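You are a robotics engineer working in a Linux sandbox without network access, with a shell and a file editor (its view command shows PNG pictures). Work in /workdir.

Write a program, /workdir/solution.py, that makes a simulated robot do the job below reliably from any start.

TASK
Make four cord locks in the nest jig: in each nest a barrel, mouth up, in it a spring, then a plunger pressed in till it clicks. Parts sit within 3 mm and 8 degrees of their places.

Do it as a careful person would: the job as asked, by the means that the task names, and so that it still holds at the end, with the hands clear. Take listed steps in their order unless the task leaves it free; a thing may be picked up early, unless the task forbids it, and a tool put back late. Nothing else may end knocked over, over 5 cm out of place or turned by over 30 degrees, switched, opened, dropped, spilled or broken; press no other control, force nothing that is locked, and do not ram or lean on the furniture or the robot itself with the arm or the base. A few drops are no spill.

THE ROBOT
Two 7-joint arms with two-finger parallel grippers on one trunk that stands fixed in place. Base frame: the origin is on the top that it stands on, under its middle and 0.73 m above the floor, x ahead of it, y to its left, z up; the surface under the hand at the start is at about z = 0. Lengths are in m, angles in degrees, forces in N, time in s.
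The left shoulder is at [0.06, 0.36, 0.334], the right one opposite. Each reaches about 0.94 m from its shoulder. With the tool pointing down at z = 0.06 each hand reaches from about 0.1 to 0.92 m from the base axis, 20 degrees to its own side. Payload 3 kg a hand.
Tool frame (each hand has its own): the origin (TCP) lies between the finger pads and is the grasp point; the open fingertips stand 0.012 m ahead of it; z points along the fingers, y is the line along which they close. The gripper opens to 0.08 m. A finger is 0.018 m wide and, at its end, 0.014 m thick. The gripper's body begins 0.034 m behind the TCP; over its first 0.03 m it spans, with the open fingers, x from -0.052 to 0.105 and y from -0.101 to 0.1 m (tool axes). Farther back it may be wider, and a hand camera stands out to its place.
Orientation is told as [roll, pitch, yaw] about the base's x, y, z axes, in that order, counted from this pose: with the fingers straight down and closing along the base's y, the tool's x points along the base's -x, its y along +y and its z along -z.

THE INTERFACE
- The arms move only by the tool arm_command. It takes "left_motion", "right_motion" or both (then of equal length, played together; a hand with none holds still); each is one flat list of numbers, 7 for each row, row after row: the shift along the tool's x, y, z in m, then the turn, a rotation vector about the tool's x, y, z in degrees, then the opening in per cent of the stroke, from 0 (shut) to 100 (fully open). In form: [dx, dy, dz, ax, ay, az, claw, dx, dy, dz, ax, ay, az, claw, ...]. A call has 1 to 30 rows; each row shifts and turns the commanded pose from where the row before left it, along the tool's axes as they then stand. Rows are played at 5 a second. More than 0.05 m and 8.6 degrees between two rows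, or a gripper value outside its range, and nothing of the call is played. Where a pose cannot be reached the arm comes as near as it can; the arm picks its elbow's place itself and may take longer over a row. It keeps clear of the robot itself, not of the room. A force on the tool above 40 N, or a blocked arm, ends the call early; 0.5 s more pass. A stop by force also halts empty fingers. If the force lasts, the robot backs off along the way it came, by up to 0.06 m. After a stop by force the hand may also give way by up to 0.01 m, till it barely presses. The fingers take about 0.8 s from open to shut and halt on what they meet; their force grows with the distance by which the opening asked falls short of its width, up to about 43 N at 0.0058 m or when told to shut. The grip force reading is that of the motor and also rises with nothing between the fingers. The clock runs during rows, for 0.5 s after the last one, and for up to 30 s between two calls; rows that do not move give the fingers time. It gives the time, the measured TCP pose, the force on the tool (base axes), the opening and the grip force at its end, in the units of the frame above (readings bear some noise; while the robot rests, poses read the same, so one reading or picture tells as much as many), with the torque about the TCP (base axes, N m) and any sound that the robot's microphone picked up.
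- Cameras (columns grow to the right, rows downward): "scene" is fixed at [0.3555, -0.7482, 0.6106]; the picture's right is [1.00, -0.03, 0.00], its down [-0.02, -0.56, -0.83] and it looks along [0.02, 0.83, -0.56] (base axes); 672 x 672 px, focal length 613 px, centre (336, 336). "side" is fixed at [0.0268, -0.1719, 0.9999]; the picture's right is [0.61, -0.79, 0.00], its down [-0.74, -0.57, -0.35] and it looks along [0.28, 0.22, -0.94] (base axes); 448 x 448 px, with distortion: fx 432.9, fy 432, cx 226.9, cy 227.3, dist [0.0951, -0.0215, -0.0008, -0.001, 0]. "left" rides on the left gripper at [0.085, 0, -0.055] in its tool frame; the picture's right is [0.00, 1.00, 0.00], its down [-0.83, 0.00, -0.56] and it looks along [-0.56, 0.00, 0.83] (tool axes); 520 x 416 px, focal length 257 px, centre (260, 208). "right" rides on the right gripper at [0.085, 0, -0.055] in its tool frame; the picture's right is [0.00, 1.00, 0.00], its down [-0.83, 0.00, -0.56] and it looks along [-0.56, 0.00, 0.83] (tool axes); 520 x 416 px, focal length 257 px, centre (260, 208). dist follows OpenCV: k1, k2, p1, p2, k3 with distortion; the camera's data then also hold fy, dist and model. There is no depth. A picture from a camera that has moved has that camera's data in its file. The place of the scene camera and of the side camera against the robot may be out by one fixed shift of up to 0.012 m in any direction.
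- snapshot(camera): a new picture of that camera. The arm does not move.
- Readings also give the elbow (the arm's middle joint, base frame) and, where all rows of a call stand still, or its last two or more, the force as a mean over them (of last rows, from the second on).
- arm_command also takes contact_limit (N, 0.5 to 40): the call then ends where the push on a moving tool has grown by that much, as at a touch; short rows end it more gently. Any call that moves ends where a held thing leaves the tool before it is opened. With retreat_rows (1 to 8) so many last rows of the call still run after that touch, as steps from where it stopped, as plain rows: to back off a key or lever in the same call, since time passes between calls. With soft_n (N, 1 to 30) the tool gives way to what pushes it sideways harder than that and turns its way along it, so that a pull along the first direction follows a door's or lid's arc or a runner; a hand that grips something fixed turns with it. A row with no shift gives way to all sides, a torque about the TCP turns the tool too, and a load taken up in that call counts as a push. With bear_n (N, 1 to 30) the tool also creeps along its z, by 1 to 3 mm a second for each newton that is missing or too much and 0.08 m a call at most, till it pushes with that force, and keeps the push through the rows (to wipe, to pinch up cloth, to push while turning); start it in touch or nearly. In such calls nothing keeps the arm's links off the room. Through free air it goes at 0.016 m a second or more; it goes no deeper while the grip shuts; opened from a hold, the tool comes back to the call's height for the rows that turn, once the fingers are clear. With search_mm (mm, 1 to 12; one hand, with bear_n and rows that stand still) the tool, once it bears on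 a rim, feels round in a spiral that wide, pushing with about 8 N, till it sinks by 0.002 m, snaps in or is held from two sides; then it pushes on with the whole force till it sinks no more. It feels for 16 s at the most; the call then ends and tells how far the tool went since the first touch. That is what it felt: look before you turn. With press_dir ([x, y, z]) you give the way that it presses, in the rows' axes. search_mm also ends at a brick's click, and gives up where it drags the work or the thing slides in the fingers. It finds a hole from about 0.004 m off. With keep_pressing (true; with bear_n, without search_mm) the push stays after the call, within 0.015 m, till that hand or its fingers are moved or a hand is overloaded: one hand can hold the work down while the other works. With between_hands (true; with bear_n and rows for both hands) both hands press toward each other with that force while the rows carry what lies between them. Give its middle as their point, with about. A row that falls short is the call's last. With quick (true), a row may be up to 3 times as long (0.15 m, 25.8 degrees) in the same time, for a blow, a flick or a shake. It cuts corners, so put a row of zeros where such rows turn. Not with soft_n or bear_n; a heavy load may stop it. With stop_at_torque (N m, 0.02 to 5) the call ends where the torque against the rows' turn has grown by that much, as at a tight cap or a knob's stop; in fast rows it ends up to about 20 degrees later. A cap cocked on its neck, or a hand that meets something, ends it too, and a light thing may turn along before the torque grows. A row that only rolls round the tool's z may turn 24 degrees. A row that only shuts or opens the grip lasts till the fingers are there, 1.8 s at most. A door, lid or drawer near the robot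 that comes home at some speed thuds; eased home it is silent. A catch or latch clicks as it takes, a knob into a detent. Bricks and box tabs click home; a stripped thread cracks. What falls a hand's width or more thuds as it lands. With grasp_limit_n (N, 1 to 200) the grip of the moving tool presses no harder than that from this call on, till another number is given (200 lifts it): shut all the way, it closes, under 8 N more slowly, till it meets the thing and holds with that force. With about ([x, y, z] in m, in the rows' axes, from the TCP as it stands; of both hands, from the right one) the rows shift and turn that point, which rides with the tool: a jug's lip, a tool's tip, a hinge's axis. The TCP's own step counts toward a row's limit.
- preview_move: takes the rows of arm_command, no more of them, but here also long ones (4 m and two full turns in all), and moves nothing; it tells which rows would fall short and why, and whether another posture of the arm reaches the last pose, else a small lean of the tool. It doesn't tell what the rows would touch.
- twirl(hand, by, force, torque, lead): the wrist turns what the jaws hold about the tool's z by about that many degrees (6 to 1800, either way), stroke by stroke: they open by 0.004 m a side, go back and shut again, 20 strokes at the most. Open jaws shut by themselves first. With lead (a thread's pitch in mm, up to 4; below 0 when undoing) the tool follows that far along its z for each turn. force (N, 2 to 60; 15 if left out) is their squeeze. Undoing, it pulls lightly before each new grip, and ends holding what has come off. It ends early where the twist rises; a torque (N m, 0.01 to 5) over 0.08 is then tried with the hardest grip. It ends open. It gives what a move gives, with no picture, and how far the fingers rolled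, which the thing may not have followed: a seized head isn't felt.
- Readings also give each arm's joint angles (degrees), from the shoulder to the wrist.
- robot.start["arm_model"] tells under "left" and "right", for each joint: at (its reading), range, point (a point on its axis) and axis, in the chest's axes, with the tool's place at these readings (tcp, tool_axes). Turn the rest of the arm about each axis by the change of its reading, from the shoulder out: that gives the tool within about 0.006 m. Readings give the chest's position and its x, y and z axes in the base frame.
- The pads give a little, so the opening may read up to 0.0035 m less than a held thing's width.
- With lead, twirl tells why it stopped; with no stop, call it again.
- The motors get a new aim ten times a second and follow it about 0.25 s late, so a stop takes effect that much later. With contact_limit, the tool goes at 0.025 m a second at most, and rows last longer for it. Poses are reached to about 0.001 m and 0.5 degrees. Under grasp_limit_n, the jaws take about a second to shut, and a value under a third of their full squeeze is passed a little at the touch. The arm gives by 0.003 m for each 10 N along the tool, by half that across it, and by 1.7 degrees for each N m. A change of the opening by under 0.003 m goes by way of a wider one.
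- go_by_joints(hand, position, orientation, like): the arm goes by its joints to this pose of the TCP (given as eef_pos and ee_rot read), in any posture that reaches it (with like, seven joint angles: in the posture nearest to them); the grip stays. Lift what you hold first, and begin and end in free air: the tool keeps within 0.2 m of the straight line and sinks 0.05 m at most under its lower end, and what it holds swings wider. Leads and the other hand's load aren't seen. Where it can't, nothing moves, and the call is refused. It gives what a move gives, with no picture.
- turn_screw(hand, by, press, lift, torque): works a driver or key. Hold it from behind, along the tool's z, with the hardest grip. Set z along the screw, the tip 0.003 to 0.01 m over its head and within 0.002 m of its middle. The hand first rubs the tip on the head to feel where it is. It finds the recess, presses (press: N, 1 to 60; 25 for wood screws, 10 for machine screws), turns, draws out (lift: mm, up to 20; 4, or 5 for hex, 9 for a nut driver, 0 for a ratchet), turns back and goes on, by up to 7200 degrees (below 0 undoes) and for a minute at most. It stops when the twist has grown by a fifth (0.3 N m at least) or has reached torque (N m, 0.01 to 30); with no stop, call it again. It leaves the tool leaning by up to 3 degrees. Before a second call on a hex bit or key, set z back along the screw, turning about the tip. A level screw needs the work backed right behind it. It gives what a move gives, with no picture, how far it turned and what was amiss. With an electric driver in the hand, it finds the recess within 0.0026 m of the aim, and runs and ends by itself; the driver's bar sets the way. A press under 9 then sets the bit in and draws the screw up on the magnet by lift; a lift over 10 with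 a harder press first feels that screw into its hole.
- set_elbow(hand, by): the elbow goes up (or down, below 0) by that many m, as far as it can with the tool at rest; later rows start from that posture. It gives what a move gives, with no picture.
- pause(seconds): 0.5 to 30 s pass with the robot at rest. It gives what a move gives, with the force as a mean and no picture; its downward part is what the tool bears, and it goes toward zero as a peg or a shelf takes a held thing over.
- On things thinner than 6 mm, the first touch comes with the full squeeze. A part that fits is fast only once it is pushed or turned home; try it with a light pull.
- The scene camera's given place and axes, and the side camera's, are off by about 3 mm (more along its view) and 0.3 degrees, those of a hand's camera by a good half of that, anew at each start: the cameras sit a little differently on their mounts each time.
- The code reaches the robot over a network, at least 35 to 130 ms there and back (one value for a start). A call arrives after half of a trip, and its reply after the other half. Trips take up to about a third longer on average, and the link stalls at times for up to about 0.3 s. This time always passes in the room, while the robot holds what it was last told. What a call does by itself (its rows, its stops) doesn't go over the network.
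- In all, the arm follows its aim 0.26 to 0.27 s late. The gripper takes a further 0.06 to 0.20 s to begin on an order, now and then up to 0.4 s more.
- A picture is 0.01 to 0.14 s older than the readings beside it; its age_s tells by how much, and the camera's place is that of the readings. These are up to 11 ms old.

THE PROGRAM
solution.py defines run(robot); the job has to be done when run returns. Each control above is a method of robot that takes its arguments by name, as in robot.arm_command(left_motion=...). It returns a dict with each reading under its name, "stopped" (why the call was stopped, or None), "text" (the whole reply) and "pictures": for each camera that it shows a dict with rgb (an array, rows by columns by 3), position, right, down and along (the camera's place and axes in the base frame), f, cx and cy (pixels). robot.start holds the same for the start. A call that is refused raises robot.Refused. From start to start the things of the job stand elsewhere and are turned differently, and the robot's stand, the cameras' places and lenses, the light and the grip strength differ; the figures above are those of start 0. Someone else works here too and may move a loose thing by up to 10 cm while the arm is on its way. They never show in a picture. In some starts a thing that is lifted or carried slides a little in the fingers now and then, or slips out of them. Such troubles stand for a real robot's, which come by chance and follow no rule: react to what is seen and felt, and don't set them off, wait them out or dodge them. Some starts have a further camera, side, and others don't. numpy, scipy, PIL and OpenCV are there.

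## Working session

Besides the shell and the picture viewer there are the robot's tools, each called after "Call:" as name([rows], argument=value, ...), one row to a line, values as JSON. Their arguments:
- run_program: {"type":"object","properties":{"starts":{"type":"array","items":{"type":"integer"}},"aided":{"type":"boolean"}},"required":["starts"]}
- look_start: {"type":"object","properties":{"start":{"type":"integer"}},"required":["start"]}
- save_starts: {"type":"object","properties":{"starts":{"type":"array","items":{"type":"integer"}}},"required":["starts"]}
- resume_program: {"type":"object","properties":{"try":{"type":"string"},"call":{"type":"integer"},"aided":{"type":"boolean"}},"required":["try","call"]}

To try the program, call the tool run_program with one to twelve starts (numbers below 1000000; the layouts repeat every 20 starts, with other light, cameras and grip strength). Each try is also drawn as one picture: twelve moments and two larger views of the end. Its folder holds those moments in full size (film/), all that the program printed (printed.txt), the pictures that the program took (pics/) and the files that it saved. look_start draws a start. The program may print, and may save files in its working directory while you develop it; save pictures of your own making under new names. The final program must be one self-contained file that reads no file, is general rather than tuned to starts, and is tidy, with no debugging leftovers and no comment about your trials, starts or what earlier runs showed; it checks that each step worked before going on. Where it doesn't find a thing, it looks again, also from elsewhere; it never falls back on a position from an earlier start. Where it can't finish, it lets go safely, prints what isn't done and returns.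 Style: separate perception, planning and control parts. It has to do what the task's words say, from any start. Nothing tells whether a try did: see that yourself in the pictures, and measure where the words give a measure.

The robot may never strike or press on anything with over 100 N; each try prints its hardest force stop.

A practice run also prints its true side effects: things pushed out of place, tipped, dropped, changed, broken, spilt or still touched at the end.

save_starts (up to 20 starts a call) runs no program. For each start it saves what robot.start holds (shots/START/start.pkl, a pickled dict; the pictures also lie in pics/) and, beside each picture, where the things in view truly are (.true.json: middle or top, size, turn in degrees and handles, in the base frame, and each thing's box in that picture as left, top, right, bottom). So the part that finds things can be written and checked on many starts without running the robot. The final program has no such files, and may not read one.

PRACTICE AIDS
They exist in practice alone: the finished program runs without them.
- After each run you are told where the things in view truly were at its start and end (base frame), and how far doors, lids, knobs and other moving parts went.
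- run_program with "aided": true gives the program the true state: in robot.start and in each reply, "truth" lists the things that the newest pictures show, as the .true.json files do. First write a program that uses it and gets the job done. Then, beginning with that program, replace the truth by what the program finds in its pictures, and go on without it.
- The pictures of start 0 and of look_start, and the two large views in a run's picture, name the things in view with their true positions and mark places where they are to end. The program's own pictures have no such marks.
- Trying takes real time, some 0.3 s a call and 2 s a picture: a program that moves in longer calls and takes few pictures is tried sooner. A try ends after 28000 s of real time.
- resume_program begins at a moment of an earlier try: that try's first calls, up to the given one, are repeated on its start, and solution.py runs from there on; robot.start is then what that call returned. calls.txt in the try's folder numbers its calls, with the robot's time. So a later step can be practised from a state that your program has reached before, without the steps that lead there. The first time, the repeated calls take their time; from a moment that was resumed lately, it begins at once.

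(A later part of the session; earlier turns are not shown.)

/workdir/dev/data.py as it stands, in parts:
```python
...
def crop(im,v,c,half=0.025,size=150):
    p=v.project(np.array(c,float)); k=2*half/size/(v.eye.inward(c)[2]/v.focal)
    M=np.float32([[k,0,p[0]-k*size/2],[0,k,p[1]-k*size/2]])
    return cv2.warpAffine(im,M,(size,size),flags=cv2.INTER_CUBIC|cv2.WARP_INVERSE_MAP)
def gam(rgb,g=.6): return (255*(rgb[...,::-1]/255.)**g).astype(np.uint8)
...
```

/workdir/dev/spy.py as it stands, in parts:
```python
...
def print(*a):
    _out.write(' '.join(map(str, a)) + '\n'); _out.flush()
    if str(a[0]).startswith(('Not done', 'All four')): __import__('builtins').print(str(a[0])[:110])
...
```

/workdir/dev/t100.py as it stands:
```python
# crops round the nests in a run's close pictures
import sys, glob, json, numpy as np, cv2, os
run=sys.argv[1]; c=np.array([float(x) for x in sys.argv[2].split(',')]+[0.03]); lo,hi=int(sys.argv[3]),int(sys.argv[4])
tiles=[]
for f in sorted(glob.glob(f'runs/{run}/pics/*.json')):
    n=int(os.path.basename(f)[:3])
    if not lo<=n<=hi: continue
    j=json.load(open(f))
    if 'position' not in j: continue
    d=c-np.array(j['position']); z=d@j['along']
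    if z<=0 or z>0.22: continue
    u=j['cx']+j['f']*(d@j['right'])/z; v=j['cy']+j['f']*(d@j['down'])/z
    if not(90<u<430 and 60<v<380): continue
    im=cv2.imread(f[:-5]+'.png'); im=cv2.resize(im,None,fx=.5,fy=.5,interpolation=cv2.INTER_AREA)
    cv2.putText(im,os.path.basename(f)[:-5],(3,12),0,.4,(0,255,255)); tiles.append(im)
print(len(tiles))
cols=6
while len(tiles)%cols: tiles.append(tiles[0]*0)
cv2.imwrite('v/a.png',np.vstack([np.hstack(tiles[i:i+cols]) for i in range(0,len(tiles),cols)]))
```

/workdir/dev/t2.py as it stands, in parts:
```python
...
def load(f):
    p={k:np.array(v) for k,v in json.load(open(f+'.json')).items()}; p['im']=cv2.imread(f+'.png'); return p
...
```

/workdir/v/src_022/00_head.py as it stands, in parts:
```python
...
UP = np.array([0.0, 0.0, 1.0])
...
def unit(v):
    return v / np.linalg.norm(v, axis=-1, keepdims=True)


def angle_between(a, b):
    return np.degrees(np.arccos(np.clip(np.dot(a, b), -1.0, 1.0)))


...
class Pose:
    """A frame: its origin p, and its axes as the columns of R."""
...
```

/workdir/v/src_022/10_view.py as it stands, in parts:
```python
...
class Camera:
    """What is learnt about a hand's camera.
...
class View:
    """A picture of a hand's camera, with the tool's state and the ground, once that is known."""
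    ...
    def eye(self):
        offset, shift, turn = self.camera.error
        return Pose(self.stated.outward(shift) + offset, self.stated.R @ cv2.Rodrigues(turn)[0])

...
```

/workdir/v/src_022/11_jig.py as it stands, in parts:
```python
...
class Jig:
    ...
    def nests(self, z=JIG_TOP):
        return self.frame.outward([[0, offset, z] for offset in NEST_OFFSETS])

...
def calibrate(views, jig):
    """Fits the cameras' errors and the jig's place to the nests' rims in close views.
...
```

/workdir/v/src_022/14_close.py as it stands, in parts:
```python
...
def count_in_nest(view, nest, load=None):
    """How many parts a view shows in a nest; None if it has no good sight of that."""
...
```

View /workdir/v/a.png

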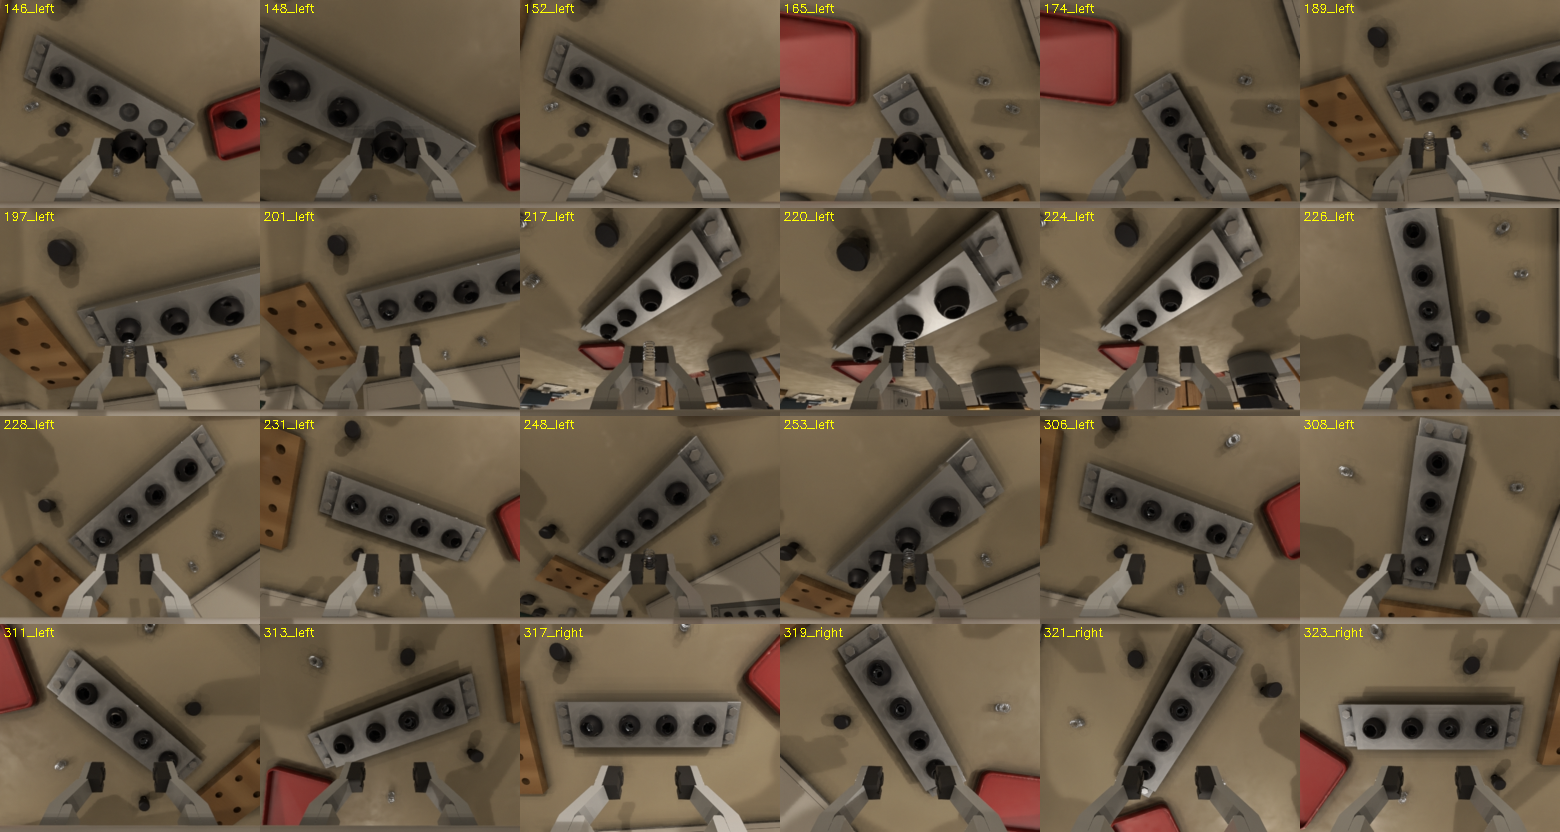

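```bash
cd /workdir && python dev/t100.py 023_start312 0.305,0.0 330 410 && python - <<'E'
import cv2,numpy as np
a=cv2.imread('/workdir/v/a.png')
t=[cv2.resize(cv2.imread(f'/workdir/runs/023_start312/pics/{n}_left.png')[210:340,195:325],None,fx=4,fy=4,interpolation=cv2.INTER_CUBIC) for n in (197,248,253)]
t=np.hstack(t); t=np.clip(t*1.8,0,255).astype(np.uint8)
cv2.imwrite('/workdir/v/a.png',np.vstack([a,t]))
E
sed -n 236,262p runs/023_start312/calls.txt | tr '\n' ';'
```

```text
15
236 379.1 s go_by_joints;237 379.2 s snapshot;238 380.6 s go_by_joints;239 380.7 s snapshot;240 382.1 s go_by_joints;241 382.2 s snapshot;242 383.9 s go_by_joints;243 384.0 s snapshot;244 385.4 s go_by_joints;245 385.5 s snapshot;246 386.9 s go_by_joints;247 387.0 s snapshot;248 388.3 s go_by_joints;249 389.6 s arm_command;250 394.4 s go_by_joints;251 394.6 s snapshot;252 395.9 s go_by_joints;253 396.0 s snapshot;254 397.5 s go_by_joints;255 397.6 s snapshot;256 402.5 s go_by_joints;257 402.6 s snapshot;258 404.3 s go_by_joints;259 404.4 s snapshot;260 405.9 s go_by_joints;261 406.0 s snapshot;262 407.6 s go_by_joints;
```

View /workdir/v/a.png

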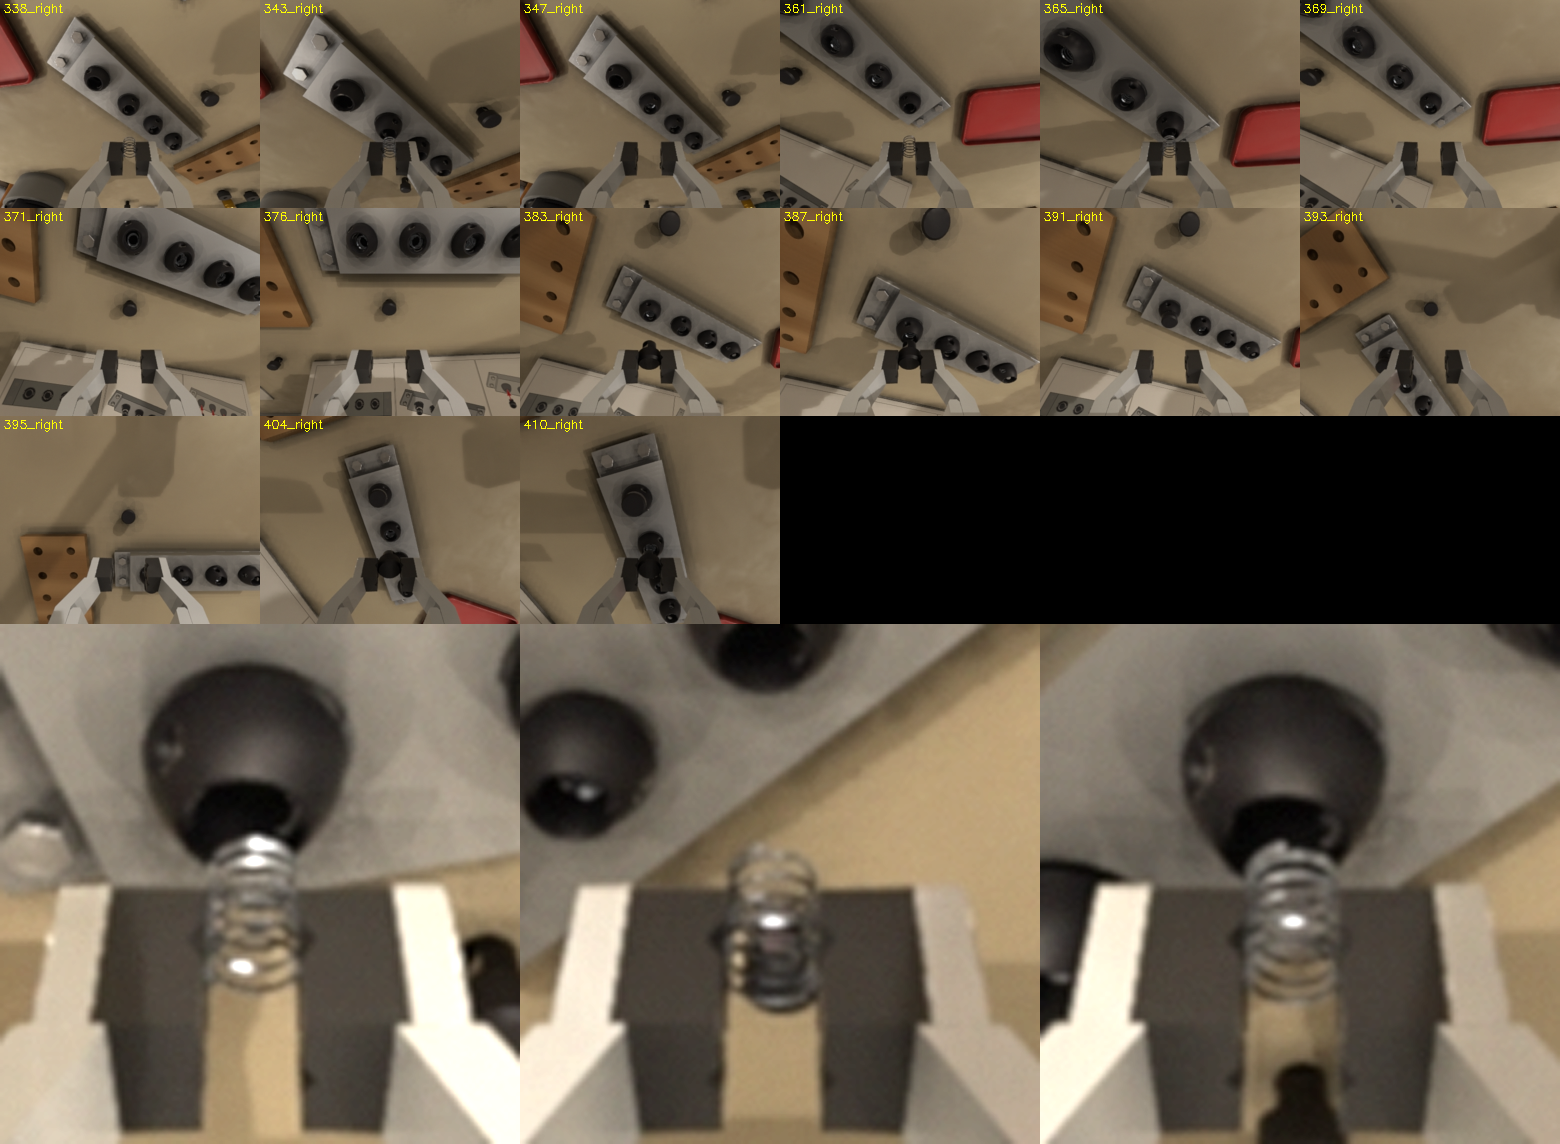

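```bash
cd /workdir && sed -n 1,110p src/10_view.py && grep -n "def count_in_nest" -A32 src/14_close.py
```

```text
# ======================================================================================
# Perception
# ======================================================================================

BENCH_X, BENCH_Y = (-0.05, 0.75), (-0.7, 0.7)
CELL = 0.002
GRID_SHAPE = tuple(round((b - a) / CELL) for a, b in (BENCH_X, BENCH_Y))


def bench_grid(z, cell=CELL):
    """Points of a level grid over the bench: rows run along x, columns along y."""
    xs, ys = (np.arange(round((b - a) / cell)) * cell + a for a, b in (BENCH_X, BENCH_Y))
    return np.stack(np.broadcast_arrays(xs[:, None], ys, z), -1).astype(np.float32)


def cells_of(points):
    """The points' indices in an array over the bench's grid."""
    cells = np.round((np.asarray(points)[..., :2] - [BENCH_X[0], BENCH_Y[0]]) / CELL).astype(int)
    return tuple(np.clip(cells[..., k], 0, GRID_SHAPE[k] - 1) for k in (0, 1))


def footprint(corners):
    """The cells of the bench's grid under a convex thing."""
    cells = (corners[:, 1::-1] - [BENCH_Y[0], BENCH_X[0]]) / CELL
    outline = cv2.convexHull(np.int32(cells * 16))
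    return cv2.fillConvexPoly(np.zeros(GRID_SHAPE, np.uint8), outline, 1, shift=4) > 0


def disc(radius):
    size = 2 * int(round(radius)) + 1
    return cv2.getStructuringElement(cv2.MORPH_ELLIPSE, (size, size))


def blur(image, sigma):
    return cv2.GaussianBlur(image.astype(np.float32), (0, 0), sigma)


def distance_to(mask):
    return cv2.distanceTransform(np.uint8(~mask), cv2.DIST_L2, 5).clip(0, 1e4)


def sample(image, pixels):
    """Values of an image at a two-dimensional array of (column, row) pairs; 0 outside it."""
    return cv2.remap(np.ascontiguousarray(image, np.float32), np.float32(pixels), None,
                     cv2.INTER_LINEAR)


@dataclass
class Camera:
    """What is learnt about a hand's camera.

    The rows of error are the offset of the arm's readings (base axes), and the shift and the
    turn of the camera on its mount (camera axes).
    """
    error: np.ndarray = field(default_factory=lambda: np.zeros((3, 3)))
    bench_hue: np.ndarray = field(default_factory=lambda: np.zeros(2))
    bench_grey: float = 160.0


@dataclass(frozen=True, eq=False)
class View:
    """A picture of a hand's camera, with the tool's state and the ground, once that is known."""
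    picture: dict
    camera: Camera
    reading: Pose
    opening: float
    ground: "Ground | None" = None

    @property
    def tool(self):
        return self.reading.shifted(self.camera.error[0])

    @cached_property
    def stated(self):
        axes = np.column_stack([self.picture[name] for name in ("right", "down", "along")])
        return Pose(np.array(self.picture["position"]), axes)

    @property
    def eye(self):
        offset, shift, turn = self.camera.error
        return Pose(self.stated.outward(shift) + offset, self.stated.R @ cv2.Rodrigues(turn)[0])

    @property
    def focal(self):
        return self.picture["f"]

    @cached_property
    def middle(self):
        return np.array([self.picture["cx"], self.picture["cy"]]) - 0.5

    @property
    def low_things(self):
        return self.ground.hulls if self.ground else ()

    def knowing(self, ground):
        return replace(self, ground=ground)

    def project(self, points):
        local = self.eye.inward(points)
        pixels = local[..., :2] * (self.focal / np.maximum(local[..., 2:], 1e-3)) + self.middle
        return np.clip(pixels, -5000, 5000)

    def on_level(self, pixels, z):
        """The points at height z that show at these pixels."""
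        eye, flat = self.eye, (pixels - self.middle) / self.focal
        rays = np.column_stack([flat, np.ones(len(flat))]) @ eye.R.T
        return eye.p + rays * (z - eye.p[2]) / np.minimum(rays[:, 2:], -1e-3)

58:def count_in_nest(view, nest, load=None):
59-    """How many parts a view shows in a nest; None if it has no good sight of that."""
60-    barrel, spring, plunger = (seated(shape, nest) for shape in ASSEMBLY)
61-    top = barrel.at(BARREL.height)
62-    slant = angle_between(unit(view.eye.p - top), UP)
63-    outline = view.stencil([barrel.centre + 0.9 * (barrel.points - barrel.centre)])
64-    hidden = ~view.clear | view.stencil(load.carried_by(view.tool).hulls if load else [], grow=4)
65-    if (slant > 44 or view.pixel_size(top) > 0.001 or hidden[outline].any()
66-            or sample(~hidden, view.project(barrel.points[None])).min() < 1):
67-        return None
68-    grey, mouth = view.grey, view.stencil([top + 0.8 * BORE_RADIUS * RING])
69-    body = grey[outline & ~view.stencil([top + BORE_RADIUS * RING], grow=1)]
70-    steel = np.percentile(sample(grey, view.project(nest + 0.021 * RING[None])), 75)
71-    if np.percentile(grey[mouth], 10) > 0.65 * np.median(body):
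72-        patch = Patch(view, plunger.centre, view.clear, [nest])
73-        if np.median(body) < 0.43 * steel and patch.outline_quality(plunger) > 0.45:
74-            return 3
75-        return 0
76-    if np.percentile(body, 75) > 0.43 * steel:
77-        return 0
78-    # The barrel has some play, so the darkest of several places is taken to miss its bright rim.
79-    coils = np.argwhere(mouth & view.stencil(spring.hulls))[:, ::-1]
80-    shifts = view.project(top + 0.001 * RING) - view.project(top)
81-    shine = sample(grey, coils + shifts[:, None]).mean(1).min() / np.median(body) - 0.38
82-    if abs(shine) < 0.014 * (slant - 29):
83-        return None
84-    return 2 if shine > 0 else 1
85-
86-
87-def count_by_vote(views, nest):
88-    counts = [count for view in views if (count := count_in_nest(view, nest)) is not None]
89-    return max(counts, key=counts.count, default=None)
90-
```

```bash
cd /workdir && cat dev/data.py | head -40; python - <<'E'
import json,glob
for s in (0,1):
    for f in sorted(glob.glob(f'/workdir/shots/{s}/pics/*.true.json'))[:1]:
        j=json.load(open(f)); print(type(j), [t for t in (j if isinstance(j,list) else j['things']) if 'jig' in str(t)][:1])
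E
```

```text
import pickle,glob,sys,time,json
sys.path.insert(0,'/workdir/dev'); from mont import mont
exec(''.join(open(f).read() for f in sorted(glob.glob('/workdir/src/*.py'))))
np.set_printoptions(suppress=True,precision=4,linewidth=200)
def shots(run):
    out=[]
    with open(f'/workdir/runs/{run}/shots.pkl','rb') as f:
        while True:
            try: s=pickle.load(f)
            except EOFError: break
            s['pic']['rgb']=cv2.imdecode(s['pic']['rgb'],1); h=s['side']
            s['tool']=Pose.from_reading(s['last'][h+'_eef_pos'],s['last'][h+'_ee_rot']); s['width']=s['last'][h+'_gripper_width']
            out.append(s)
    return out
SURV=['006_start2']+['007_start%d'%s for s in (5,12,13,14,17,18,19)]
def truthJ(run): return np.array([float(x) for x in [l for l in open(f'/workdir/runs/{run}/out.txt') if l.startswith('J ')][0][3:-2].split()])
def things(S):
    T={}
    for s in S:
        for t in s['truth'] or []:
            n=t['name'].replace(' coils','')
            T.setdefault((n,*t['centre'][:2]),t)
    return T
def survey(run):
    S=shots(run); cams={h:Camera() for h in ('left','right')}
    V=[View(s['pic'],cams[s['side']],s['tool'],s['width']) for s in S]
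    sv=V[2:8]+V[17:23]; learn_bench_colour(sv)
    J=truthJ(run); jig,m=calibrate([V[o+i] for i in (1,2,3,6) for o in (8,23)],Jig(J[0],J[1],0))
    V=[View(s['pic'],cams[s['side']],s['tool'],s['width']) for s in S]
    return S,V,jig
def crop(im,v,c,half=0.025,size=150):
    p=v.project(np.array(c,float)); k=2*half/size/(v.eye.inward(c)[2]/v.focal)
    M=np.float32([[k,0,p[0]-k*size/2],[0,k,p[1]-k*size/2]])
    return cv2.warpAffine(im,M,(size,size),flags=cv2.INTER_CUBIC|cv2.WARP_INVERSE_MAP)
def gam(rgb,g=.6): return (255*(rgb[...,::-1]/255.)**g).astype(np.uint8)
def heat(a,lo,hi): return cv2.cvtColor(np.clip((np.nan_to_num(a)-lo)/(hi-lo)*255,0,255).astype(np.uint8),cv2.COLOR_GRAY2BGR)
def true_parts(T):
    out=[]
    for t in T:
        n=t['name']; c=np.array(t['centre'],float)
<class 'dict'> []
<class 'dict'> []
```

```bash
cd /workdir && cat > dev/t101.py <<'E'
# for unaided runs: per nest the steepest late view that shows the open mouth before the plunger
exec(open('/workdir/dev/data.py').read())
import os
JIG={1:(.305,-.1),2:(.305,.05),3:(.255,0),4:(.255,-.05),5:(.305,.05),9:(.255,0),14:(.255,-.05),16:(.305,-.1),17:(.305,-.1),18:(.305,-.05)}
M=Pose(np.array([.085,0,-.055]),np.column_stack([[0,1,0],unit(np.array([-.83,0,-.56])),unit(np.array([-.56,0,.83]))]))
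def views(run,mid):
    cams={h:Camera() for h in ('left','right')}; out=[]
    for f in sorted(glob.glob(f'{run}/pics/*.json'),key=lambda f:int(os.path.basename(f).split('_')[0])):
        h=os.path.basename(f)[:-5].split('_')[1]
        if h not in cams: continue
        j=json.load(open(f))
        if np.linalg.norm(np.array(j['position'])-mid)>.26: continue
        j['rgb']=cv2.imread(f[:-5]+'.png')[...,::-1].copy(); j['n']=os.path.basename(f).split('_')[0]
        R=np.column_stack([j[k] for k in ('right','down','along')])@M.R.T
        out.append(View(j,cams[h],Pose(np.array(j['position'])-R@M.p,R),0.04))
    return out
rows=[]
for run in sorted(r for n in sys.argv[1:] for r in glob.glob(f'/workdir/runs/{n}*')):
    s=int(run.split('start')[1]); x,y=JIG.get(s%20,(.305,0)); mid=np.array([x,y,.02])
    V=views(run,mid)
    close=[v for v in V if angle_between(unit(v.eye.p-mid),UP)<18][:8]
    jig,m=calibrate(close,Jig(x,y,0))
    V=[replace(v) for v in V]; row=[]
    for nest in jig.nests():
        C=[(v,count_in_nest(v,nest)) for v in V]
        last=[i for i,(v,c) in enumerate(C) if c==1]
        c2=[v for v,c in C[(last[-1] if last else 0):] if c==2]
        if not c2: row.append(np.zeros((96,96,3),np.uint8)); print(run,nest,[c for v,c in C if c is not None]); continue
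        v=min(c2,key=lambda v:angle_between(unit(v.eye.p-nest),UP)+100*np.linalg.norm(v.eye.p-nest))
        t=crop(gam(v.picture['rgb']),v,np.r_[nest[:2],.028],.013,96); row.append(t)
    cv2.putText(row[0],str(s),(1,10),0,.4,(0,255,255)); rows.append(np.hstack(row+[np.full((96,6,3),255,np.uint8)]))
while len(rows)%4: rows.append(rows[0]*0)
cv2.imwrite('/workdir/v/a.png',np.vstack([np.hstack(rows[i:i+4]) for i in range(0,len(rows),4)]))
E
time python dev/t101.py 022 023
```

```text
real	1m11.047s
user	1m18.901s
sys	0m0.870s
```

View /workdir/v/a.png

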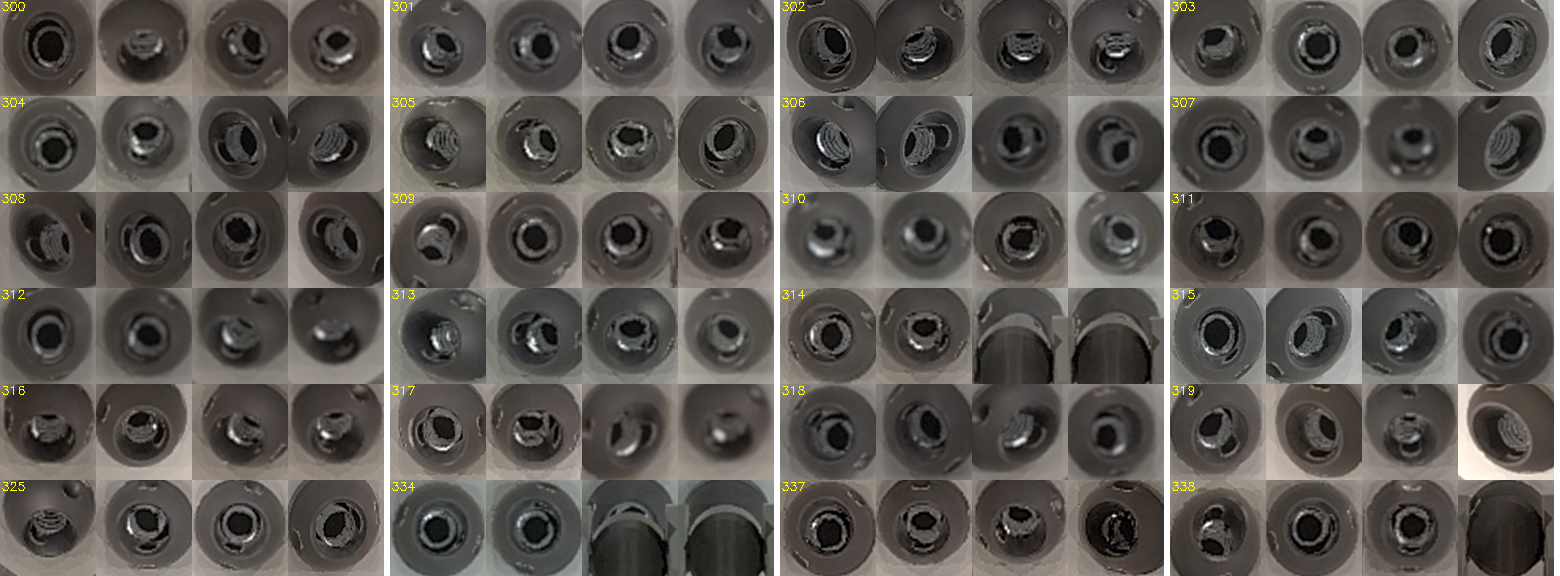

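```bash
cd /workdir && sed -i 's/for v in V\]$/for v in V if np.linalg.norm(v.tool.p-nest)>.045]/' dev/t101.py && grep -n "C=\[" dev/t101.py && python dev/t101.py 023_start314 023_start334 023_start337 023_start338
```

```text
25:        C=[(v,count_in_nest(v,nest)) for v in V if np.linalg.norm(v.tool.p-nest)>.045]
```

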